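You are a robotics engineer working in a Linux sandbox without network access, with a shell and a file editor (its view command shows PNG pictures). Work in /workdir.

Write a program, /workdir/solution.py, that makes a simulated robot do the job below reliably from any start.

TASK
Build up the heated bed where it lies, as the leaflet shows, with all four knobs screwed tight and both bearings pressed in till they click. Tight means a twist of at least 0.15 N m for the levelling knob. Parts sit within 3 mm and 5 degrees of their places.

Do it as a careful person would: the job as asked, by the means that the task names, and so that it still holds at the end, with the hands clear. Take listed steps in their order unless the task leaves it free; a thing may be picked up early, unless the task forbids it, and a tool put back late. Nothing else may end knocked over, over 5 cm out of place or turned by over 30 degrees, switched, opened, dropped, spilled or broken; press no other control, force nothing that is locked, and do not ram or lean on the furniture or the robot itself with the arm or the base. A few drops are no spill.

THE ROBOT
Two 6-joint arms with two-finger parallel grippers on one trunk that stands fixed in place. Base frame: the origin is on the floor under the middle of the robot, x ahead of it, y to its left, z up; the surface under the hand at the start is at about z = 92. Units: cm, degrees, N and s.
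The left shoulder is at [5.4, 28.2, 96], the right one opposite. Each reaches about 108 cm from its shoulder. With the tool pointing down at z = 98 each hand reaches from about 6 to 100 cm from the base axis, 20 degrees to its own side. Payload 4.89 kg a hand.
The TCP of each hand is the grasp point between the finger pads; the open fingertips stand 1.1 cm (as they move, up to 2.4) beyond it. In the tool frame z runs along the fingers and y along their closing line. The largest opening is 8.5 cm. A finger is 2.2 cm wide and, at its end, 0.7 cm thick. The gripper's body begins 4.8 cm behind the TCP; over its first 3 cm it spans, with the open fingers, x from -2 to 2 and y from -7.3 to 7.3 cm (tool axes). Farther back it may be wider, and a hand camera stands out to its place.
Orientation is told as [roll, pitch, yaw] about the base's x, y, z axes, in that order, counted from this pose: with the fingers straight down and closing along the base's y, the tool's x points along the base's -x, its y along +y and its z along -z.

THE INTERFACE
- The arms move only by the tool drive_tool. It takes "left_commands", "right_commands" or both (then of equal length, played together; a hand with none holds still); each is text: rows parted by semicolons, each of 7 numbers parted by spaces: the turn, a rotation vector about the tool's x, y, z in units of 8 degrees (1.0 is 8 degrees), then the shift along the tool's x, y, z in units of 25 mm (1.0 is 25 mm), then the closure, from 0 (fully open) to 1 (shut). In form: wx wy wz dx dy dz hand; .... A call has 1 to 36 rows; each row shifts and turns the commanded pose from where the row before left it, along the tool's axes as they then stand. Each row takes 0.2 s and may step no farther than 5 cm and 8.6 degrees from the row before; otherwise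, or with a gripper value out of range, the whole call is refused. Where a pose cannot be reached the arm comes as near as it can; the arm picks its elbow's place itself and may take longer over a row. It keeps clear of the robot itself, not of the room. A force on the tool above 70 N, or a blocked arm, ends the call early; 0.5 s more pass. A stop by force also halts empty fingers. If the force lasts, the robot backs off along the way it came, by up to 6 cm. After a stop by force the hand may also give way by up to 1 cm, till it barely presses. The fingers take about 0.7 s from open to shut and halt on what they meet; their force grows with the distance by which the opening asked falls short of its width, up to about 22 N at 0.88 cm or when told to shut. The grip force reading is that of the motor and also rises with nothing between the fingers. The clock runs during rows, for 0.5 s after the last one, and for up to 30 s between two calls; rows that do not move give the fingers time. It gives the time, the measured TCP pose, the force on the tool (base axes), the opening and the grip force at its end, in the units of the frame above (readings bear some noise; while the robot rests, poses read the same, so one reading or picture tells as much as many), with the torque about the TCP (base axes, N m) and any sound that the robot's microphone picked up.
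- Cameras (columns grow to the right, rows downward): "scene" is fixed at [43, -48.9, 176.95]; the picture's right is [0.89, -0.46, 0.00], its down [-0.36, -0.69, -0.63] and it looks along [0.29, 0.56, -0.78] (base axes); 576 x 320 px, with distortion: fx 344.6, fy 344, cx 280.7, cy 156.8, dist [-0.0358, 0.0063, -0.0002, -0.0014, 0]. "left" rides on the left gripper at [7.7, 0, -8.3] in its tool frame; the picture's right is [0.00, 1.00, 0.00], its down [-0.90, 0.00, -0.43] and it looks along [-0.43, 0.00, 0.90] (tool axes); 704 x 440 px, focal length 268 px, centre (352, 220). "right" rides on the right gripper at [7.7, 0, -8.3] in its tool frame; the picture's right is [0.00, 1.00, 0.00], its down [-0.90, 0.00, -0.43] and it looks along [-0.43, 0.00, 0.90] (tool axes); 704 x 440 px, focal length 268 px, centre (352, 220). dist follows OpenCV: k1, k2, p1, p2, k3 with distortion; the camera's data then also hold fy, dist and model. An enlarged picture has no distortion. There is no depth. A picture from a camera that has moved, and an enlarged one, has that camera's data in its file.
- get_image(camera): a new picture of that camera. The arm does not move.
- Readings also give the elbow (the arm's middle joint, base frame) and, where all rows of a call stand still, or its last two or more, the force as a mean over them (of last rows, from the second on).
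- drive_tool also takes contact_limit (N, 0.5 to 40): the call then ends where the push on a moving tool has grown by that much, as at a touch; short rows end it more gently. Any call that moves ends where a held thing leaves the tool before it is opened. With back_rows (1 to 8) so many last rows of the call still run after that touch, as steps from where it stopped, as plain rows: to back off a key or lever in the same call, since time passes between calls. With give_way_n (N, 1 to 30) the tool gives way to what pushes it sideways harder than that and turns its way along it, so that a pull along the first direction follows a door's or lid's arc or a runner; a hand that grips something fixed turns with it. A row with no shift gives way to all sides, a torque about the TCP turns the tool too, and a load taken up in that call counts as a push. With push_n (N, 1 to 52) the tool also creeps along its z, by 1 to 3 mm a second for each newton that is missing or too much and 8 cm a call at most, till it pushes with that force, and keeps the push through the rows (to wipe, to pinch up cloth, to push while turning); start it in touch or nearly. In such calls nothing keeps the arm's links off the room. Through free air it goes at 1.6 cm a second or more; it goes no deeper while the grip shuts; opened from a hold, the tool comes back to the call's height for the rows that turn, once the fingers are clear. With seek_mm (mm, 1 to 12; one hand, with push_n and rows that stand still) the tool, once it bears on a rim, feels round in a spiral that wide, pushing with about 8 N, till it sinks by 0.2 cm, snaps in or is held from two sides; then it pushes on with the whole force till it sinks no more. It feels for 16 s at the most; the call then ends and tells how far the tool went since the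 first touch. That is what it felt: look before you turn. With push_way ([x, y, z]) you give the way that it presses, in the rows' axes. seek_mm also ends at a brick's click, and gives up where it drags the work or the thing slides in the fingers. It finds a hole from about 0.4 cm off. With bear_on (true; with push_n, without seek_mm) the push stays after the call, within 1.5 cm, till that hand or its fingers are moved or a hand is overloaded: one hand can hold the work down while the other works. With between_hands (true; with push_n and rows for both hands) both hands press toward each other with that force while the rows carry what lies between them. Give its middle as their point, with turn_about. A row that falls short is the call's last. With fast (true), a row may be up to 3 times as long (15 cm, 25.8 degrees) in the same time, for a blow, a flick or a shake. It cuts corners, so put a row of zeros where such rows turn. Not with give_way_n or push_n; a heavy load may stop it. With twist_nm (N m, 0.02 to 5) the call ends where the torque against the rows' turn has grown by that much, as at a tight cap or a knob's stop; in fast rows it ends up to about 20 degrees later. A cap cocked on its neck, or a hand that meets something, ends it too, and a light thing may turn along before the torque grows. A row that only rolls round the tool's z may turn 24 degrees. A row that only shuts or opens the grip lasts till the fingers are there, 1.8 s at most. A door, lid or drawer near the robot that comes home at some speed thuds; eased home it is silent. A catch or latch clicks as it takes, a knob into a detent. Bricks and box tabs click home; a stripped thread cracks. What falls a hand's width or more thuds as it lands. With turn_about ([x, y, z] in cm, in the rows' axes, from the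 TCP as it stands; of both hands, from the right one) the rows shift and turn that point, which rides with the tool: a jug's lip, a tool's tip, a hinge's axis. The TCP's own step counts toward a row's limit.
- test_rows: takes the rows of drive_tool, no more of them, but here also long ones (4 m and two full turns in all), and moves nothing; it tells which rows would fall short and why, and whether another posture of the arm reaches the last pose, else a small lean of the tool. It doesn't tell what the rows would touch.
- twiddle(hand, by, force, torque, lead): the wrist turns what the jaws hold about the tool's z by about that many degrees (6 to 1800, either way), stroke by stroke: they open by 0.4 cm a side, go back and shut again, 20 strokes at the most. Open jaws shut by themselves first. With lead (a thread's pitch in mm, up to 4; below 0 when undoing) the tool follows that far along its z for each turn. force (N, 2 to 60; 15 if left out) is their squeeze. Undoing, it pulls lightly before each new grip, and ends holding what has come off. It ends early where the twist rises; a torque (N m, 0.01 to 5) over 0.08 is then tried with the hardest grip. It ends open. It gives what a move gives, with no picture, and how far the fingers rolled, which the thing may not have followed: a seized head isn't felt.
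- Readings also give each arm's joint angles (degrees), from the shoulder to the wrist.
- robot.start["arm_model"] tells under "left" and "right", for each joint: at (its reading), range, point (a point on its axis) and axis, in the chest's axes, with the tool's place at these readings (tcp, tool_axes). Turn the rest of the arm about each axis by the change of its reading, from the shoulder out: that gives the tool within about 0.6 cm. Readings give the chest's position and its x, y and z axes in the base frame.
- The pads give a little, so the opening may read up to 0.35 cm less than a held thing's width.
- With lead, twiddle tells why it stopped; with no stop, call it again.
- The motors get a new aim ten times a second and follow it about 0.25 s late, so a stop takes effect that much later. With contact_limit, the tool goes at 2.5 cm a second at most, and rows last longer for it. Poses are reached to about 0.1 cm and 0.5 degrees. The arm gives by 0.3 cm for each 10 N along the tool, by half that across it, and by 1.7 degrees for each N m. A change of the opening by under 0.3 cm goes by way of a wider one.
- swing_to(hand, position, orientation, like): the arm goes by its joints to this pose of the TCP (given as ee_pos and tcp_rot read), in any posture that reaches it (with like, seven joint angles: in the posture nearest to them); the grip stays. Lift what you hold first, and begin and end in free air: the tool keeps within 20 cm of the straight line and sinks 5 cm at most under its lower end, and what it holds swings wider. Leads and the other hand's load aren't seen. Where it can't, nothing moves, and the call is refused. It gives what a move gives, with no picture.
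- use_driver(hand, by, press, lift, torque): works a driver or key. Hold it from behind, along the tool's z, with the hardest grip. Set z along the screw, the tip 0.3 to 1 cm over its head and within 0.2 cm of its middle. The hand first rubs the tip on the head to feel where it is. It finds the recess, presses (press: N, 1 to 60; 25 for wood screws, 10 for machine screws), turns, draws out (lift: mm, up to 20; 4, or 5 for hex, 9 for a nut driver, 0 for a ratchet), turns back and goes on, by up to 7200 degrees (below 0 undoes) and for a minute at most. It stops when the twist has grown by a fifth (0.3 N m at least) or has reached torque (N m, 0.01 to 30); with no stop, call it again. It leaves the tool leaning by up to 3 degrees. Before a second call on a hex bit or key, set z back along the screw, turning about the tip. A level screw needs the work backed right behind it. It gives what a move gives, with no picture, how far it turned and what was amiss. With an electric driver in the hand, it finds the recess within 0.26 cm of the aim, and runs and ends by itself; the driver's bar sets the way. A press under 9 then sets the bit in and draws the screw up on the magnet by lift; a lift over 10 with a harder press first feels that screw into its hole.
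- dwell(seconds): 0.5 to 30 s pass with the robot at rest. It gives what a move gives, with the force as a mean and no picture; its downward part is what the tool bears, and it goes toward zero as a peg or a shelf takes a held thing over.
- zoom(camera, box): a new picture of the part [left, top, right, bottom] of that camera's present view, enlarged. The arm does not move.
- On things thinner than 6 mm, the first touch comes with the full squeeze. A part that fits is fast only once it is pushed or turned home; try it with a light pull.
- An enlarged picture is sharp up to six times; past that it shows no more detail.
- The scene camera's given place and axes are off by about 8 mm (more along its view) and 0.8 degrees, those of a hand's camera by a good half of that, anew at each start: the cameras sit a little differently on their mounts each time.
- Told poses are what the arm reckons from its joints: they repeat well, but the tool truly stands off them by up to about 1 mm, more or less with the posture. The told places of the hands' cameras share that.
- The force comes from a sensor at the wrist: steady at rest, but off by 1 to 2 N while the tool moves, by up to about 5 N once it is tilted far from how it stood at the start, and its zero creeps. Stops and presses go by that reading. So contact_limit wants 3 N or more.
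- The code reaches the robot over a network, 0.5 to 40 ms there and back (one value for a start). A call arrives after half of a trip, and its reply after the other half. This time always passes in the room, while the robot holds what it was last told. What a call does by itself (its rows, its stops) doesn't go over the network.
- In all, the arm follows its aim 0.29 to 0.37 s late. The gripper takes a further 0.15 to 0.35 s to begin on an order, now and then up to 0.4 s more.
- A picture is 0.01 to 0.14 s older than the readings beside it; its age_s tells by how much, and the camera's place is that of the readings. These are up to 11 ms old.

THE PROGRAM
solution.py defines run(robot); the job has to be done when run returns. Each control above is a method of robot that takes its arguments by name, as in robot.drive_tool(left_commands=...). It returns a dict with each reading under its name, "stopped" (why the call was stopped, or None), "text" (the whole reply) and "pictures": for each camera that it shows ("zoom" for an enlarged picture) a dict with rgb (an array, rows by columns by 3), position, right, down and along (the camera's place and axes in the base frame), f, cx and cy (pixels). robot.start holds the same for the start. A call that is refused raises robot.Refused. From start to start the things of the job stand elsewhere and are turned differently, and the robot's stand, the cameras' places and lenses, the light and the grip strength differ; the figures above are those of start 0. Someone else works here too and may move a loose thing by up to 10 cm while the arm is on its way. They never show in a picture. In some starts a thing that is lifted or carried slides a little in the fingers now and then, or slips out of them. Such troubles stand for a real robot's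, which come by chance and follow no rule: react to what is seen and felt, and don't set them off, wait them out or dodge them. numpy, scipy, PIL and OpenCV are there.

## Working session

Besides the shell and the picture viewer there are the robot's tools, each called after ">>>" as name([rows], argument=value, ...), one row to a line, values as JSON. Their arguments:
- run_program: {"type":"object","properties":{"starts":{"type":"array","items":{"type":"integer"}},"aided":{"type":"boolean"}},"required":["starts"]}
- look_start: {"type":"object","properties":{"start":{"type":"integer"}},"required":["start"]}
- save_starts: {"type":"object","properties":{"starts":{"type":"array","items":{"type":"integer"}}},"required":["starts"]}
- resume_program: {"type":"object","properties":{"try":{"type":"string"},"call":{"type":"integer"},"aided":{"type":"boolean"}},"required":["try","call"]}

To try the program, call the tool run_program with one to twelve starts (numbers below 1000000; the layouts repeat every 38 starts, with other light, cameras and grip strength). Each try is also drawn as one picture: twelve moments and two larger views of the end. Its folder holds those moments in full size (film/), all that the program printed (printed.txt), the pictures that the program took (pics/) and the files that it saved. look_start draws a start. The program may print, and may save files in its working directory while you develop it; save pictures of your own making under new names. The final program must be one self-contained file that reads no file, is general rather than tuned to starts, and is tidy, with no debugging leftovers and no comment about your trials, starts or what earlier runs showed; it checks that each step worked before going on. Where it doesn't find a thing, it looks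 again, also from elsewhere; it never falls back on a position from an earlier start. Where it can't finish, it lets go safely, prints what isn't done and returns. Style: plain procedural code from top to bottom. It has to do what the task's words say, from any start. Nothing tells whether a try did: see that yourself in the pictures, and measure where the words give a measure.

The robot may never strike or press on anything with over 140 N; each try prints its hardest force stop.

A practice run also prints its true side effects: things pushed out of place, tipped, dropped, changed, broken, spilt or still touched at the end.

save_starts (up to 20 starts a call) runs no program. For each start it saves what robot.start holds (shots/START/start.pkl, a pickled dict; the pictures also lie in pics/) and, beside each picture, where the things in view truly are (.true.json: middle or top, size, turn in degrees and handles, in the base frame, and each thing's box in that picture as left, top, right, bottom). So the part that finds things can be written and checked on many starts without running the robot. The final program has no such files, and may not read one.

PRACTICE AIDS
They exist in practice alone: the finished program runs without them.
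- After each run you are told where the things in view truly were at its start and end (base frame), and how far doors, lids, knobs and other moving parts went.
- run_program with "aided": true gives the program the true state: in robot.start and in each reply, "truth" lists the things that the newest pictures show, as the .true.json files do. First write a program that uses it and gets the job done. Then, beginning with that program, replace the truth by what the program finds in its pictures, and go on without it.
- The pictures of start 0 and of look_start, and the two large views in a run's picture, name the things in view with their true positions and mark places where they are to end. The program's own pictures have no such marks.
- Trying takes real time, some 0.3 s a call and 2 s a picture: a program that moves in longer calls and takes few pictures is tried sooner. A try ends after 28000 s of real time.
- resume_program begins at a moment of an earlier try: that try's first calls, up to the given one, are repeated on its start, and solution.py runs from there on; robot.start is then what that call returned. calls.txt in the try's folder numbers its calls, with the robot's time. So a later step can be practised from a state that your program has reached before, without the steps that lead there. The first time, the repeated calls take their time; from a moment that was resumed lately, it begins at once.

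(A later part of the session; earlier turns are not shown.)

```bash
cd /workdir; ls; ls dev; wc -l dev/p*.py; ls runs | tail -30
```

```text
dev
dev_bak_016
dev_bak_019
final_v1.py
pics
runs
shots
solution.py
start0
tmp_a.png
tmp_b.png
tmp_zone.png
tools_truth.py
ba0.py
base.py
build.py
c0.npy
collect.py
data.py
dbg.py
env.py
held.py
lay.py
mk_pale.py
mlog.py
mont.py
mounts.pkl
p1_motion.py
p2_shapes.py
p3_vision.py
p4_plan.py
p5_act.py
p6_main.py
pale_cases.pkl
rec.py
rect.py
replay.py
show.py
sub.py
t_bed.py
t_bedview.py
t_cal.py
t_fit.py
t_held.py
t_ident.py
t_leaf.py
t_leaf2.py
t_mc.py
t_pale.py
t_pl.py
t_plan.py
t_refit.py
t_spots.py
t_spots2.py
t_why.py
whole.py
x_drop.py
x_drop2.py
x_tight.py
  194 dev/p1_motion.py
   72 dev/p2_shapes.py
  452 dev/p3_vision.py
  232 dev/p4_plan.py
  619 dev/p5_act.py
  124 dev/p6_main.py
 1693 total
017_start3
017_start32
017_start33
017_start36
017_start6
018_start19
019_start114
019_start115
019_start116
019_start117
019_start118
019_start119
019_start120
019_start121
019_start122
019_start123
019_start124
019_start125
020_start125
020_start163
020_start41
020_start49
020_start54
020_start58
020_start61
020_start65
020_start69
020_start72
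020_start75
020_start87
```

```bash
cd /workdir; cat dev/p1_motion.py dev/p2_shapes.py
```

```text
"""Builds up the print bed unit: bracket, spacers, carriage plate, knobs, bearings."""
import functools
import itertools

import cv2
import numpy as np
from scipy.ndimage import gaussian_filter1d, maximum_filter1d
from scipy.spatial.transform import Rotation

HANDS = ("left", "right")
SIDE = {"left": 1, "right": -1}
AHEAD, LEFT, UP = np.eye(3)
ORIGIN = (np.zeros(3), np.eye(3))
TOOL_DOWN = np.diag([-1.0, 1.0, -1.0])
TABLE_Z = 92.0


class Record:
    """A bundle of named values."""

    def __init__(self, **values):
        vars(self).update(values)


class Trouble(Exception):
    """A step did not work out."""


# What the program knows at present. A pose is a pair (position, rotation matrix).
now = Record()


# ---------------------------------------------------------------- poses

def unit(v):
    return v / np.linalg.norm(v, axis=-1, keepdims=True)


def turn(axis, degrees):
    return cv2.Rodrigues(np.asarray(axis, float) * np.radians(degrees))[0]


def turn_vector(R):
    """The rotation vector of a matrix, in degrees."""
    return Rotation.from_matrix(R).as_rotvec(degrees=True)


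def lean_vector(up):
    """The shortest rotation (degrees) that takes the vertical to this direction."""
    axis = np.cross(UP, up)
    size = np.linalg.norm(axis)
    if size < 1e-9:
        return np.array([0.0 if up[2] > 0 else 180.0, 0.0, 0.0])
    return axis / size * np.degrees(np.arctan2(size, up[2]))


def heading(v):
    return np.degrees(np.arctan2(v[1], v[0]))


def wrap(degrees):
    return (degrees + 180) % 360 - 180


def tool_axes(yaw, tilt):
    """Fingers down, then tilted about their closing line so that they point toward yaw."""
    return turn(UP, yaw) @ turn(LEFT, -tilt) @ TOOL_DOWN


def compose(a, b):
    return a[0] + a[1] @ b[0], a[1] @ b[1]


def inverse(a):
    return -a[1].T @ a[0], a[1].T


def shifted(pose, by):
    return pose[0] + by, pose[1]


def spun(pose, point, degrees):
    """The pose, turned about the vertical through this point."""
    R = turn(UP, degrees)
    return point + R @ (pose[0] - point), R @ pose[1]


def lean(pose):
    return np.linalg.norm(lean_vector(pose[1][:, 2]))


def placed(pose, points):
    return pose[0] + points @ pose[1].T


# ---------------------------------------------------------------- arms

def read_arm(start, hand):
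    """The arm's main lengths, from its joint model."""
    model = start["arm_model"][hand]
    point = np.array(model["point"])
    side = np.array(model["axis"][1])
    upper, fore = (np.linalg.norm(np.cross(point[b] - point[a], side)) for a, b in ((1, 3), (3, 4)))
    wrist = point[6] - point[5]
    tool_z = np.array(model["tool_axes"][2])
    return Record(
        base=point[0] + start["chest position"], length=upper + fore,
        offset=(point[5] - point[0]) @ side, wrist=np.linalg.norm(np.cross(wrist, tool_z)),
        tool=(model["tcp"] - point[5]) @ tool_z)


def posture(hand, pose):
    """For a tool pose: cm of reach to spare, the arm's heading, the wrist's roll and its first joint's place."""
    arm, (p, R) = now.arm[hand], pose
    v = p - arm.tool * R[:, 2] - arm.base
    angle = np.arctan2(v[1], v[0]) - np.arcsin(np.clip(arm.offset / np.hypot(v[0], v[1]), -1, 1))
    side = np.array([-np.sin(angle), np.cos(angle), 0.0])
    out = unit(np.cross(R[:, 2], side))
    return Record(
        spare=arm.length - np.linalg.norm(v - arm.wrist * out - arm.offset * side), heading=np.degrees(angle),
        roll=np.degrees(np.arctan2(-R[:, 1] @ out, -R[:, 0] @ out)), wrist=arm.base + v - arm.wrist * out)


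def within_reach(hand, pose, spare=0.5):
    """The pose, drawn level toward the shoulder as far as the arm needs."""
    inward = unit((now.arm[hand].base - pose[0]) * [1, 1, 0])
    for _ in range(12):
        short = spare - posture(hand, pose).spare
        if short < 0.02:
            break
        pose = shifted(pose, inward * short)
    return pose


def tool_pose(hand):
    R = Rotation.from_euler("xyz", now.reading[hand + "_tcp_rot"], degrees=True).as_matrix()
    return np.array(now.reading[hand + "_ee_pos"]), R @ TOOL_DOWN


def opening(hand):
    return now.reading[hand + "_opening"]


def tip_length(width):
    """How far the fingertips stand beyond the TCP at this opening."""
    return np.sqrt(5.715 ** 2 - (width / 2 - 0.52) ** 2) - 3.25


def path(hand, goal, step):
    """Poses from the present aim to the goal, by a way that spares the wrist's limit."""
    ends = []
    for p, R in (now.aim[hand], goal):
        lean = lean_vector(-R[:, 2])
        arm_heading = posture(hand, (p, R)).heading
        yaw = heading((turn(lean, -1) @ R @ TOOL_DOWN)[:, 0])
        ends.append(np.r_[p, lean, arm_heading + wrap(yaw - arm_heading)])
    change = ends[1] - ends[0]
    count = max(1, int(np.ceil(max(np.linalg.norm(change[:3]) / step, np.linalg.norm(change[3:]) / 7.5))))
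    poses = []
    for k in range(1, count):
        e = ends[0] + change * k / count
        poses.append(within_reach(hand, (e[:3], turn(e[3:6], 1) @ turn(UP, e[6]) @ TOOL_DOWN), 0.2))
    return poses + [goal]


def drive(hand, poses, width=None, most_turn=8.5, **options):
    """Runs the tool through the poses with this opening; returns why it stopped, or None."""
    if width is not None:
        now.closure[hand] = float(np.clip(1 - width / 8.5, 0, 1))
    rows = []
    last = now.aim[hand]
    for pose in poses:
        shift, R = compose(inverse(last), pose)
        spin = turn_vector(R)
        count = max(1, int(np.ceil(max(np.linalg.norm(shift) / 4.9, np.linalg.norm(spin) / most_turn))))
        for k in range(count):
            row = np.r_[spin / count / 8, turn(spin, -k / count) @ shift / count / 2.5, now.closure[hand]]
            rows.append(" ".join(f"{v:.5f}" for v in row))
        last = pose
    for first in range(0, len(rows), 36):
        reply = now.robot.drive_tool(**{hand + "_commands": "; ".join(rows[first:first + 36])}, **options)
        now.reading = reply
        now.sounds += str(reply.get("heard", ""))
        why = reply["stopped"] or ("out of reach" if "out of reach" in reply["text"] else None)
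        if why and "as much as was asked" not in why: note("   stop:", why[:120])  #dbg
        if why or "push_n" in options:
            now.aim[hand] = tool_pose(hand)
            return why
    now.aim[hand] = last
    return None


def hold_still(hand, rows=1, width=None, **options):
    return drive(hand, [now.aim[hand]] * rows, width, **options)


# ---------------------------------------------------------------- the kit (cm)

def box(xs, ys, zs):
    return np.array(list(itertools.product(xs, ys, zs)), float)


def ring(radius, z, count=32):
    angle = np.linspace(0, 2 * np.pi, count, endpoint=False)
    return np.c_[radius * np.cos(angle), radius * np.sin(angle), np.full(count, z)]


def drum(radius, low, high, bevel=0.0):
    levels = ((radius - bevel, low), (radius, low + bevel), (radius, high - bevel), (radius - bevel, high))
    return np.vstack([ring(*level) for level in levels[1:3] + (levels[::3] if bevel else ())])


def kind(name, count, pieces, colour=None, shine=None, plain=(), holes=(), holds=(), floor=0.2, rough=0.02):
    """A kind of part, made of convex pieces.

    colour: the middle of its hues, their spread (degrees) and its least saturation.
    shine: for a pale part, its least brightness against its surroundings and its least contrast.
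    plain: further pieces, whose outline doesn't show well.
    holes: each as (middle, way out, radius).
    holds: best first, each as (closing line or None for any level one, middle, width, the tips' depth).
    floor: how far the fingertips stay over its foot. rough: how far its outline strays from the pieces'.
    """
    points = np.vstack(pieces + list(plain))
    return Record(
        name=name, count=count, pieces=pieces, colour=colour, shine=shine, plain=list(plain), holes=holes,
        holds=holds, floor=floor, rough=rough, points=points, middle=(points.min(0) + points.max(0)) / 2)


def spacer(name, count, height, colour):
    return kind(name, count, [drum(0.8, 0, height, 0.035)], colour,
                holes=[(height * UP, UP, 0.31), (0 * UP, -UP, 0.31)],
                holds=[(None, height / 2 * UP, 1.6, height / 2 - 0.4), (UP, height / 2 * UP, height, 0.4)])


SIGNS = list(itertools.product((1, -1), (1, -1)))
STUDS = [np.array([5.5 * sx, 5.5 * sy, 0]) for sx, sy in SIGNS]
STUD_HEIGHT = 3.0
BED_THICK, BOARD_THICK = 0.3, 0.9
BOARD_HALF = np.array([14.5, 35.0])
PLATE_SEAT, SEAT_X = 1.8 * UP, 3.1
TERMINALS = [box((6.75, 7.95), (5.5 + s * 0.85, 5.5 + s * 1.67), (0, 0.55)) for s in (1, -1)]
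BED_FITTINGS = TERMINALS + [drum(0.25, 0, STUD_HEIGHT) + stud for stud in STUDS]
CLIPS = [box((sx * SEAT_X + d - 0.15, sx * SEAT_X + d + 0.15), (sy * 1.3, sy * 2.1), (0.3, 1.3))
         for sx, sy in SIGNS for d in (-0.94, 0.94)]
END_STOPS = [box((sx * SEAT_X - 0.65, sx * SEAT_X + 0.65), (sy * 2.3, sy * 2.6), (0.3, 0.65)) for sx, sy in SIGNS]
PLATE_ARMS = [np.vstack([drum(1.05, 0, 0.3) + stud, drum(1.1, 0, 0.3) + stud * 0.55]) for stud in STUDS]

BED = kind("heated bed", 1, [box((-8, 8), (-8, 8), (0,))], (0, 20, 0.25))
BRACKET = kind("cable bracket", 1,
               [box((-0.8, 3.1), (-0.8, 0.8), (0, 0.4)), box((1.6, 3.1), (-0.8, 0.8), (0, 1.6))], shine=(1.1, 0.06),
               holes=[(0.4 * UP, UP, 0.3), (0 * UP, -UP, 0.3)],
               holds=[(LEFT, np.array([2.35, 0, 1.25]), 1.6, 0.5), (AHEAD, np.array([1.15, 0, 0.2]), 3.9, 0.5)])
SHORT_SPACER = spacer("short spacer", 1, 1.4, (137, 30, 0.36))
LONG_SPACER = spacer("long spacer", 3, 1.8, (49, 14, 0.5))
PLATE = kind("carriage plate", 1, [box((-0.8, 0.8), (-1.6, 1.6), (0.3, 2.1))] + CLIPS + END_STOPS, (26, 12, 0.52),
             holds=[(LEFT, 1.2 * UP, 3.2, 0.6)], plain=[box((-4.4, 4.4), (-3.2, 3.2), (0, 0.3))] + PLATE_ARMS,
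             floor=0.55)
KNOB = kind("levelling knob", 4, [drum(1.62, 0.4, 1.4, 0.05), drum(0.6, 0, 0.5)], (213, 22, 0.44),
            holes=[(1.4 * UP, UP, 0.26), (0 * UP, -UP, 0.26)], holds=[(None, 0.9 * UP, 3.3, 0.4)], rough=0.05)
BRASS = (42, 20, 0.35)
BEARING = kind("linear bearing", 2, [drum(0.75, -2.25, 2.25)[:, [0, 2, 1]] + 0.75 * UP], shine=(0.8, 0.11),
               holes=[(0.75 * UP + 2.25 * way, way, 0.62) for way in (LEFT, -LEFT)],
               holds=[(LEFT, 0.8 * UP, 4.5, 0.25)] + [(AHEAD, 0.75 * UP + y * LEFT, 1.5, 0.25) for y in (0, 1.4, -1.4)],
               floor=0.45)
SPACERS = (SHORT_SPACER, LONG_SPACER)
PARTS = (BRACKET, SHORT_SPACER, LONG_SPACER, PLATE, KNOB, BEARING)
```

```bash
cd /workdir; cat dev/p3_vision.py
```

```text
# ---------------------------------------------------------------- pictures

LIKELY, SURE = 0.5, 0.7  # agreements of a fitted outline with the pictures
FINE = (0.18, 0.15, 0.12, 0.1, 0.1)  # how far (cm) edges are sought, round by round, from a close guess
TINT = 3 * np.eye(3) - 2 / 3  # makes a change of hue count more than one of brightness


def as_picture(shot, hand):
    """A picture ready for use. hidden marks pixels to leave out; roof tells under what height each sees nothing."""
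    axes = np.stack([shot["right"], shot["down"], shot["along"]], axis=1)
    smooth = cv2.GaussianBlur(shot["rgb"].astype(np.float32) / 255, (0, 0), 0.7)
    return Record(hand=hand, told=(np.array(shot["position"]), axes), f=shot["f"],
                  centre=np.array([shot["cx"], shot["cy"]]) - 0.5, rgb=smooth,
                  hsv=cv2.cvtColor(smooth, cv2.COLOR_RGB2HSV), masks={},
                  hidden=np.zeros(smooth.shape[:2], np.uint8), roof=np.zeros(smooth.shape[:2], np.float32))


def camera(picture):
    return compose(picture.told, now.mount[picture.hand])


def project(picture, points):
    seen = placed(inverse(camera(picture)), points)
    return seen[..., :2] / np.maximum(seen[..., 2:], 0.5) * picture.f + picture.centre


def rays(picture, pixels):
    flat = (pixels - picture.centre) / picture.f
    return unit(np.concatenate([flat, np.ones_like(flat[..., :1])], axis=-1) @ camera(picture)[1].T)


def pixels_per_cm(picture, point):
    return picture.f / max(placed(inverse(camera(picture)), point)[2], 0.5)


def colour_mask(picture, colour):
    """For each pixel, from 0 to 1, how well it has this colour."""
    if colour not in picture.masks:
        hue, saturation, value = np.moveaxis(picture.hsv, 2, 0)
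        picture.masks[colour] = (np.clip((colour[1] - abs(wrap(hue - colour[0]))) / 6 + 0.5, 0, 1)
                                 * np.clip((saturation - colour[2]) / 0.14 + 0.5, 0, 1)
                                 * np.clip(value * saturation / 0.04 - 1, 0, 1))
    return picture.masks[colour]


def solids(part, pose):
    return [placed(pose, piece) for piece in part.pieces + part.plain]


def covered(picture, pieces):
    """The pixels that these convex pieces cover."""
    mask = np.zeros(picture.rgb.shape[:2], np.uint8)
    for corners in pieces:
        pixels = np.round(project(picture, corners.reshape(-1, 3))).astype(np.int32)
        cv2.fillConvexPoly(mask, cv2.convexHull(pixels), 1)
    return mask


def disc(cm):
    """A round window of this width at 5 pixels a cm."""
    return cv2.getStructuringElement(cv2.MORPH_ELLIPSE, (int(5 * cm) | 1,) * 2)


def mask_of(picture, things):
    """The pixels that these things cover, with a little to spare."""
    pieces = [piece for thing in things for piece in solids(thing.part, thing.pose)]
    return cv2.dilate(covered(picture, pieces), disc(picture.f / 220))


def sample(image, pixels):
    grid = pixels.astype(np.float32)
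    return cv2.remap(image, grid[..., 0], grid[..., 1], cv2.INTER_LINEAR, borderMode=cv2.BORDER_REPLICATE)


# ---------------------------------------------------------------- fitting shapes to edges

def trace(picture, corners, spacing):
    """Points along a closed convex line in space, with their pixels and outward normals."""
    pixels = project(picture, corners)
    sides = np.roll(pixels, -1, axis=0) - pixels
    lengths = np.linalg.norm(sides, axis=1) + 1e-9
    ends = np.cumsum(lengths)
    count = int(np.clip(ends[-1] / spacing, 8, 600))
    along = (np.arange(count) + 0.5) / count * ends[-1]
    k = np.searchsorted(ends, along)
    points = np.roll(corners, -1, axis=0)[k]
    points += (corners[k] - points) * ((ends[k] - along) / lengths[k])[:, None]
    normals = sides[k, ::-1] * [1, -1] / lengths[k, None]
    at = project(picture, points)
    return points, at, normals * np.sign(np.sum(normals * (at - pixels.mean(0))))


def outline(picture, part, pose, spacing=6):
    """The part's outline and hole rims, as far as they show: points, pixels, normals, which of them
    lie on a rim, and the count to judge them by, which is more than theirs where most are hidden."""
    filled = np.zeros_like(picture.hidden)
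    lines = []
    for piece in part.pieces:
        corners = placed(pose, piece)
        pixels = project(picture, corners).astype(np.float32)
        hull = cv2.convexHull(pixels, returnPoints=False)[:, 0]
        cv2.fillConvexPoly(filled, np.round(pixels[hull]).astype(np.int32), 1)
        lines.append(trace(picture, corners[hull], spacing))
    points, at, normals = (np.vstack(column) for column in zip(*lines))
    free = sample(filled, (at + 2.5 * normals)[None])[0] == 0
    lines = [(points[free], at[free], normals[free])]
    for middle, way, radius in part.holes:
        if unit(camera(picture)[0] - placed(pose, middle)) @ pose[1] @ way > 0.3:
            rim = middle + ring(radius, 0) @ turn(lean_vector(way), 1).T
            points, at, normals = trace(picture, placed(pose, rim), spacing * 0.7)
            lines.append((points, at, -normals))
    points, at, normals = (np.vstack(column) for column in zip(*lines))
    on_rim = np.arange(len(at)) >= free.sum()
    in_frame = np.all((at > 4) & (at + 5 < filled.shape[::-1]), axis=1)
    beside = (at + 2.5 * normals)[None]
    shown = in_frame & (sample(picture.hidden, beside)[0] == 0) & (sample(picture.roof, beside)[0] < points[:, 2])
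    expected = 0.55 * (in_frame.sum() if part is BED else len(at))
    return points[shown], at[shown], normals[shown], on_rim[shown], max(shown.sum(), expected, 15)


def edge_gaps(picture, part, pose, reach):
    """Seeks the edge across each outline point. Gives the points, the edges' planes as seen from
    the camera, how far out the edges lie (cm) and their weights, which add up to 1 if all are clear."""
    points, at, normals, on_rim, count = outline(picture, part, pose)
    if len(at) == 0:
        return points, points, np.zeros(0), np.zeros(0)
    scale = pixels_per_cm(picture, placed(pose, part.middle))
    span = max(reach * scale, 2.5)
    steps = np.arange(-int(span) - 5, int(span) + 6.0)
    across = at[:, None] + steps[:, None] * normals[:, None]
    slope = gaussian_filter1d(np.sqrt(sample(picture.rgb, across)), 1.0, axis=1, order=1)
    slope = 1.5 * (slope - gaussian_filter1d(slope, 2.5, axis=1))
    strength = np.linalg.norm(slope @ TINT, axis=2)
    if part.colour:
        fall = -gaussian_filter1d(sample(colour_mask(picture, part.colour), across), 2.0, axis=1, order=1)
        strength *= np.clip(fall / 0.1, 0, 1)
    strength[on_rim] = np.maximum(-slope[on_rim].sum(axis=2), 0) * 0.6
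    best = np.argmax(np.sqrt(strength) * (1 - 0.5 * (steps / span) ** 2) * (abs(steps) <= span), axis=1)
    best = np.clip(best, 1, len(steps) - 2)
    before, peak, after = (strength[np.arange(len(at)), best + k] for k in (-1, 0, 1))
    offset = steps[best] + np.clip(0.5 * (before - after) / np.minimum(before - 2 * peak + after, -1e-6), -1, 1)
    edge = at + offset[:, None] * normals
    planes = unit(np.cross(rays(picture, edge), rays(picture, edge + normals[:, ::-1] * [1, -1])))
    planes *= np.sign(np.sum(planes * rays(picture, edge + normals), axis=1))[:, None]
    gaps = np.sum(planes * (camera(picture)[0] - points), axis=1)
    return points, planes, gaps, np.clip(peak / 0.015 - 0.4, 0, 1) / count


def trust(part, gaps, clear, reach):
    """Weights for edge gaps: strays count little, and one picture as much as some 20 clean points."""
    spread = max(part.rough, reach / 3)
    return 20 * clear / (spread ** 2 + gaps ** 2)


def agreement(pictures, part, pose):
    """The share of the part's outline that lies on a clear edge."""
    shares = []
    for picture in pictures:
        _, _, gaps, clear = edge_gaps(picture, part, pose, 0.2)
        shares.append(np.sum(clear * np.exp(-(gaps / (0.03 + part.rough)) ** 2 / 2)))
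    return float(np.mean(shares))


def paleness(picture, part, pose):
    """From 0 to 1, how well the inside of the outline suits a pale part: colourless, unprinted, bright, shaded."""
    step = 0.25 * pixels_per_cm(picture, placed(pose, part.middle))
    inside = cv2.erode(covered(picture, solids(part, pose)), disc(step / 5)) > picture.hidden
    inside &= picture.roof < placed(pose, part.middle)[2]
    if inside.sum() < 20:
        return 0
    grey = np.sqrt(picture.rgb.mean(axis=2))
    top = np.percentile(grey[inside], 80)
    ends = project(picture, placed(pose, np.outer((0, 1), np.eye(3)[np.argmax(np.ptp(part.points, axis=0))])))
    at = np.argwhere(inside)[None, ::12, ::-1]
    before, here, after = (sample(grey, at + k * step * unit(ends[1] - ends[0])) for k in (-1, 0, 1))
    printed = np.mean(np.minimum(before, after) - here > 0.2 * top)
    coloured, dark = np.mean(picture.hsv[..., 1][inside] > 0.3), np.mean(grey[inside] < 0.6 * top)
    brightness, contrast = top / np.percentile(grey, 70), np.std(grey[inside]) / top
    return np.prod(np.clip([2 - coloured / 0.3, 2 - printed / 0.035, 2 - dark / 0.25,
                            1 + 5 * (brightness - part.shine[0]), contrast / part.shine[1]], 0, 1))


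def likeness(pictures, part, pose):
    """The outline's agreement with the pictures, lessened where a pale part's inside looks wrong."""
    inside = np.mean([paleness(picture, part, pose) for picture in pictures]) if part.shine else 1
    return float(agreement(pictures, part, pose) * inside)


def fit(pictures, part, pose, give=(1, 1, 1, 30, 30, 30), axes=np.eye(3), reaches=(0.5, 0.3, 0.2, 0.12, 0.1, 0.1)):
    """Draws the pose onto the edges; give tells how far it may shift (cm) and turn (degrees) on the axes."""
    stiffness = 1 / np.r_[give[:3], np.radians(give[3:])] ** 2
    moved = np.zeros(6)
    for reach in reaches:
        middle = placed(pose, part.middle)
        normal, right = np.diag(stiffness), -stiffness * moved
        for picture in pictures:
            points, planes, gaps, clear = edge_gaps(picture, part, pose, reach)
            rows = np.c_[planes @ axes, np.cross(points - middle, planes) @ axes]
            weighted = rows.T * trust(part, gaps, clear, reach)
            normal, right = normal + weighted @ rows, right + weighted @ gaps
        step = np.linalg.solve(normal, right)
        moved += step
        R = turn(axes @ step[3:], np.degrees(1)) @ pose[1]
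        pose = middle + axes @ step[:3] - R @ part.middle, R
    return pose


def nudged(pose, axes):
    """The pose and its neighbours along these axes, as first guesses that get past highlights and shadows."""
    return [pose] + [shifted(pose, step * axis) for axis in axes for step in (-0.5, -0.25, 0.25, 0.5)]


def best_fit(pictures, part, guesses, judge=agreement, **options):
    """Fits from each guess; the best pose and its score."""
    poses = [fit(pictures, part, guess, **options) for guess in guesses]
    scores = [judge(pictures, part, pose) for pose in poses]
    return poses[int(np.argmax(scores))], max(scores)


def fit_mount(pictures, bed, height_give):
    """Finds how one hand's camera really sits, and the bed, from several views of the bed."""
    hand = pictures[0].hand
    stiffness = 1 / np.r_[[0.7] * 3, [0.015] * 3, 5, 5, height_give, 0.001, 0.001, 0.2] ** 2
    moved = np.zeros(12)
    for reach in (1.2, 0.8, 0.5, 0.3, 0.2, 0.12, 0.1, 0.1):
        normal, right = np.diag(stiffness), -stiffness * moved
        for picture in pictures:
            origin, axes = camera(picture)
            points, planes, gaps, clear = edge_gaps(picture, BED, bed, reach)
            rows = np.c_[-planes @ axes, np.cross(planes, points - origin) @ axes,
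                         planes, np.cross(points - bed[0], planes)]
            weighted = rows.T * trust(BED, gaps, clear, reach) * 5
            normal, right = normal + weighted @ rows, right + weighted @ gaps
        step = np.linalg.solve(normal, right)
        moved += step
        now.mount[hand] = compose(now.mount[hand], (step[:3], turn(step[3:6], np.degrees(1))))
        bed = bed[0] + step[6:9], turn(UP, np.degrees(step[11])) @ bed[1]
    return bed


# ---------------------------------------------------------------- telling how a part lies

def attitudes(part):
    """The ways in which the part may lie, roughly."""
    def tipped(axis, leans, step, span=360):
        return [turn(UP, yaw) @ turn(axis, by) for by in leans for yaw in range(0, span, step)]

    if part is BRACKET:
        return tipped(AHEAD, (0, 90, -90), 15) + tipped(LEFT, (22, -22, 90, 152), 15)
    if part is PLATE:
        return tipped(UP, (0,), 10, 180) + tipped(AHEAD, (15,), 15) + tipped(LEFT, (15,), 15)
    if part is BEARING:
        return tipped(UP, (0,), 10, 180)
    if part is KNOB:
        return tipped(AHEAD, (0, 180), 360) + tipped(AHEAD, (30, 90), 45)
    return [np.eye(3)] + tipped(AHEAD, (90,), 30, 180)


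def plainest(part, pose):
    """The same pose, with the part's symmetry used up so that it is as near upright as can be."""
    R = pose[1]
    if part is BEARING:
        across = unit(np.cross(R[:, 1], UP))
        R = np.stack([across, R[:, 1], np.cross(across, R[:, 1])], axis=1)
    elif part is KNOB or part in SPACERS:
        up = R[:, 2] if part is KNOB or R[2, 2] >= 0 else -R[:, 2]
        R = turn(UP, heading(up)) @ turn(LEFT, np.linalg.norm(lean_vector(up)))
    return placed(pose, part.middle) - R @ part.middle, R


def edge_maps(picture, part, shrink, margin):
    """For twelve outward directions, small pictures of where such an edge lies near."""
    image = colour_mask(picture, part.colour) if part.colour else np.sqrt(picture.rgb) @ TINT.astype(np.float32)
    small = cv2.resize(image, None, fx=1 / shrink, fy=1 / shrink, interpolation=cv2.INTER_AREA)
    gx, gy = (np.atleast_3d(cv2.Sobel(small, cv2.CV_32F, *order)) / 8 for order in ((1, 0), (0, 1)))
    size = np.sqrt(np.sum(gx ** 2 + gy ** 2, axis=2)) + 1e-6
    maps = []
    for angle in np.radians(np.arange(12) * 30):
        slope = gx * np.cos(angle) + gy * np.sin(angle)
        along = np.maximum(-slope[..., 0], 0) if part.colour else np.linalg.norm(slope, axis=2)
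        strength = (along / size) ** 8 * size / (size + (0.1 if part.colour else 0.04))
        near = cv2.GaussianBlur(cv2.dilate(strength.astype(np.float32), np.ones((2, 2))), (0, 0), 1.0)
        maps.append(np.pad(near, margin))
    return np.lib.stride_tricks.sliding_window_view(np.array(maps), (2 * margin + 1,) * 2, axis=(1, 2))


def crossing(lines, near):
    """The point nearest to the lines (origin, direction), held loosely at a rough place."""
    normal, right = 0.02 * np.eye(3), 0.02 * near
    for origin, way in lines:
        across = np.eye(3) - np.outer(way, way)
        normal, right = normal + across, right + across @ origin
    return np.linalg.solve(normal, right)


def right_way_round(pictures, pose):
    """A knob's pose, turned over where the face in best view belies it: the hub's side shows brass."""
    wheel = placed(pose, 0.9 * UP)
    facing, picture = max(((unit(camera(picture)[0] - wheel) @ pose[1][:, 2], picture) for picture in pictures),
                          key=lambda entry: abs(entry[0]))
    around_hole = project(picture, placed(pose, ring(0.5, 0.9 + 0.6 * np.sign(facing))))
    brass = sample(colour_mask(picture, BRASS), around_hole[None]).mean()
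    if abs(facing) < 0.4 or (brass > 0.25) == (facing < 0):
        return pose
    return fit(pictures, KNOB, compose(pose, (1.8 * UP, turn(AHEAD, 180))), reaches=FINE)


def find_pose(pictures, part, near, hunches=()):
    """How the part lies within 2 or 3 cm of this point: the pose and its agreement with the pictures."""
    margin = 16 if part.colour else 24
    shrinks = [max(pixels_per_cm(picture, near) / 8, 1) for picture in pictures]
    maps = [edge_maps(picture, part, shrink, margin) for picture, shrink in zip(pictures, shrinks)]
    guesses = []
    for R in attitudes(part):
        score, lines = 0, []
        for picture, shrink, windows in zip(pictures, shrinks, maps):
            _, at, normals, _, count = outline(picture, part, (near - R @ part.middle, R), 2 * shrink)
            u, v = np.minimum(at / shrink, np.array(windows.shape[2:0:-1]) - 1).astype(int).T
            total = windows[np.round(heading(normals.T) / 30).astype(int) % 12, v, u].sum(axis=0) / count
            shift = np.array(np.unravel_index(total.argmax(), total.shape))[::-1] - margin
            score += total.max()
            lines.append((camera(picture)[0], rays(picture, project(picture, near) + shift * shrink)))
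        guesses.append((score, (crossing(lines, near) - R @ part.middle, R)))
    guesses.sort(key=lambda guess: -guess[0])
    guesses = [pose for _, pose in guesses[:8 if part.colour else 14]] + list(hunches)
    pose, score = best_fit(pictures, part, guesses, likeness, reaches=(0.35, 0.3, 0.2, 0.2, 0.12, 0.1, 0.1))
    for _ in range(3):
        before = score
        pose, score = best_fit(pictures, part, nudged(pose, np.eye(3)), likeness, reaches=FINE)
        if score < before + 0.03:
            break
    return plainest(part, right_way_round(pictures, pose) if part is KNOB else pose), score


def best_match(pictures, parts, near, hunches=()):
    """Which of these parts lies near this point: its pose, its agreement with the pictures and the part."""
    return max(((*find_pose(pictures, part, near, hunches), part) for part in parts), key=lambda entry: entry[1])


# ---------------------------------------------------------------- spotting things in a wide picture

NEARBY, FARTHEST = 13, 24  # how far off the board parts are laid out, and how far off they are sought


def from_above(picture, z):
    """The table as this picture shows it, seen from above at 5 pixels a cm, and each pixel's place."""
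    x, y = np.meshgrid(np.arange(35, 108, 0.2), np.arange(-80, 80, 0.2))
    places = np.dstack([x, y, np.full_like(x, z)])
    pixels = project(picture, places)
    shown = np.all((pixels >= 0) & (pixels < picture.rgb.shape[1::-1]), axis=2)
    shown &= np.linalg.norm(places - camera(picture)[0], axis=2) < 68
    return pixels, places, shown


def find_bed(picture):
    """The rough pose of a red square of the bed's size, or None."""
    pixels, places, shown = from_above(picture, TABLE_Z + BOARD_THICK + BED_THICK)
    _, saturation, value = np.moveaxis(picture.hsv, 2, 0)
    redness = sample(colour_mask(picture, BED.colour) * saturation * value, pixels) * shown
    red = (redness > 0.5 * np.sort(redness, axis=None)[-2000]).astype(np.uint8)
    for contour in cv2.findContours(cv2.morphologyEx(red, cv2.MORPH_CLOSE, disc(2)), cv2.RETR_EXTERNAL,
                                    cv2.CHAIN_APPROX_SIMPLE)[0]:
        (u, v), size, angle = cv2.minAreaRect(contour)
        if 5 * 14 < min(size) and max(size) < 5 * 18.5 and cv2.contourArea(contour) > 0.6 * size[0] * size[1]:
            return places[int(v), int(u)], turn(UP, (angle + 45) % 90 - 45)
    return None


def terminals_shine(picture, bed):
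    """How white the picture is where a bed at this pose has its terminals."""
    tops = np.array([[terminal.mean(axis=0) + (0, dy, 0.2) for terminal in TERMINALS] for dy in (-0.25, 0.25)])
    return sample(picture.rgb, project(picture, placed(bed, tops)))[..., 1].mean()


def on_leaflet(y, up):
    """Places on the leaflet, which leans back from just behind the board; up counts from the bed."""
    return placed(now.bed, np.stack(np.broadcast_arrays(16 + 0.58 * up, y, up), axis=-1))


def leaflet_edge(picture):
    """How far the leaflet's paper reaches to the side of this picture's hand."""
    y, up = np.meshgrid(np.arange(0, 30, 0.25) * SIDE[picture.hand], np.arange(2, 9, 0.25))
    white = np.percentile(sample(picture.rgb, project(picture, on_leaflet(y, up))).min(axis=2), 75, axis=0)
    return y[0][white > 0.7 * white.max()][-1]


def off_board(places):
    """How far beside or behind the board these places lie."""
    x, y, _ = np.moveaxis(placed(inverse(now.bed), places), -1, 0)
    return np.maximum(x - BOARD_HALF[0], abs(y) - BOARD_HALF[1])


def known_things(but=None):
    return [thing for thing in now.things if thing.score > SURE and thing is not but]


def lookalikes(part, but=None):
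    """The known things that could be taken for this part."""
    return [thing for thing in known_things(but) if thing.part.colour == part.colour]


def allow_for_others(picture, part, but=None):
    """Marks in the picture what could be taken for this part, and where fitted things may hang over it."""
    picture.hidden |= mask_of(picture, lookalikes(part, but))
    for piece in (piece for thing in now.things if thing.fitted for piece in solids(thing.part, thing.pose)):
        picture.roof = np.maximum(picture.roof, covered(picture, [piece]) * np.float32(piece[:, 2].min() - 0.1))
    return picture


def peaks(weight, places, least, apart):
    """The places of the highest weights, highest first and this far apart."""
    found = []
    while weight.max() > least and len(found) < 10:
        found.append(places[np.unravel_index(weight.argmax(), weight.shape)])
        weight = weight * (np.linalg.norm(places - found[-1], axis=2) > apart)
    return found


def searchable(picture, part):
    """The view from above, less what is too far off, the leaflet and the known things that could mislead."""
    pixels, places, shown = from_above(picture, now.bed[0][2] + 0.3)
    edges = np.array([[now.leaflet["left"]], [now.leaflet["right"]]])
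    fixed = [on_leaflet(edges, np.array([-0.8 if part.shine else 1.8, 28]))]
    others = lookalikes(part)
    if part.shine:
        fixed += [placed(now.bed, piece) for piece in BED_FITTINGS]
        others += [thing for thing in known_things() if not thing.fitted]
    hidden = picture.hidden | mask_of(picture, others) | cv2.dilate(covered(picture, fixed), disc(1))
    return pixels, places, shown & (sample(hidden, pixels) == 0) & (off_board(places) < FARTHEST)


def spots(picture, part):
    """Places that may hold this part: by its colour or, for the pale ones, by a small, sharp, bright patch."""
    pixels, places, shown = searchable(picture, part)
    if part.colour:
        weight = cv2.GaussianBlur(sample(colour_mask(picture, part.colour), pixels) * shown, (0, 0), 3)
        return peaks(weight, places, 0.42, 8 if part is PLATE else 2.2 * np.ptp(part.points[:, 0]) ** 0.5)
    bright = np.sqrt(sample(picture.rgb, pixels).min(axis=2))
    pale = shown & (sample(picture.hsv, pixels)[..., 1] < 0.35) & (bright > 0.8 * np.percentile(bright[shown], 85))
    patch = np.clip(cv2.morphologyEx(bright, cv2.MORPH_TOPHAT, disc(4)) - 0.03, 0, 0.12) * pale
    gx, gy = (cv2.Sobel(bright, cv2.CV_32F, *order) / 8 * shown for order in ((1, 0), (0, 1)))
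    xx, yy, xy = (cv2.GaussianBlur(g, (0, 0), 6) for g in (gx * gx, gy * gy, gx * gy))
    weight = np.maximum(xx * yy - xy * xy, 0) ** 0.25 * np.clip(cv2.GaussianBlur(patch, (0, 0), 3) / 0.02, 0, 1)
    strip = cv2.morphologyEx(cv2.morphologyEx(weight, cv2.MORPH_CLOSE, disc(2)), cv2.MORPH_OPEN, np.ones((45, 1)))
    weight -= 0.7 * np.minimum(strip, weight)
    at_corner = np.all(abs(abs(placed(inverse(now.bed), places)[..., :2]) - BOARD_HALF) < 2.5, axis=2)
    weight[at_corner] *= 0.4
    if now.dropped_at is not None:
        weight *= 1 + 4 / (1 + (np.linalg.norm(places - now.dropped_at, axis=2) / 15) ** 4)
    return peaks(cv2.GaussianBlur(weight, (0, 0), 2), places, 0.003, 3.5)
```

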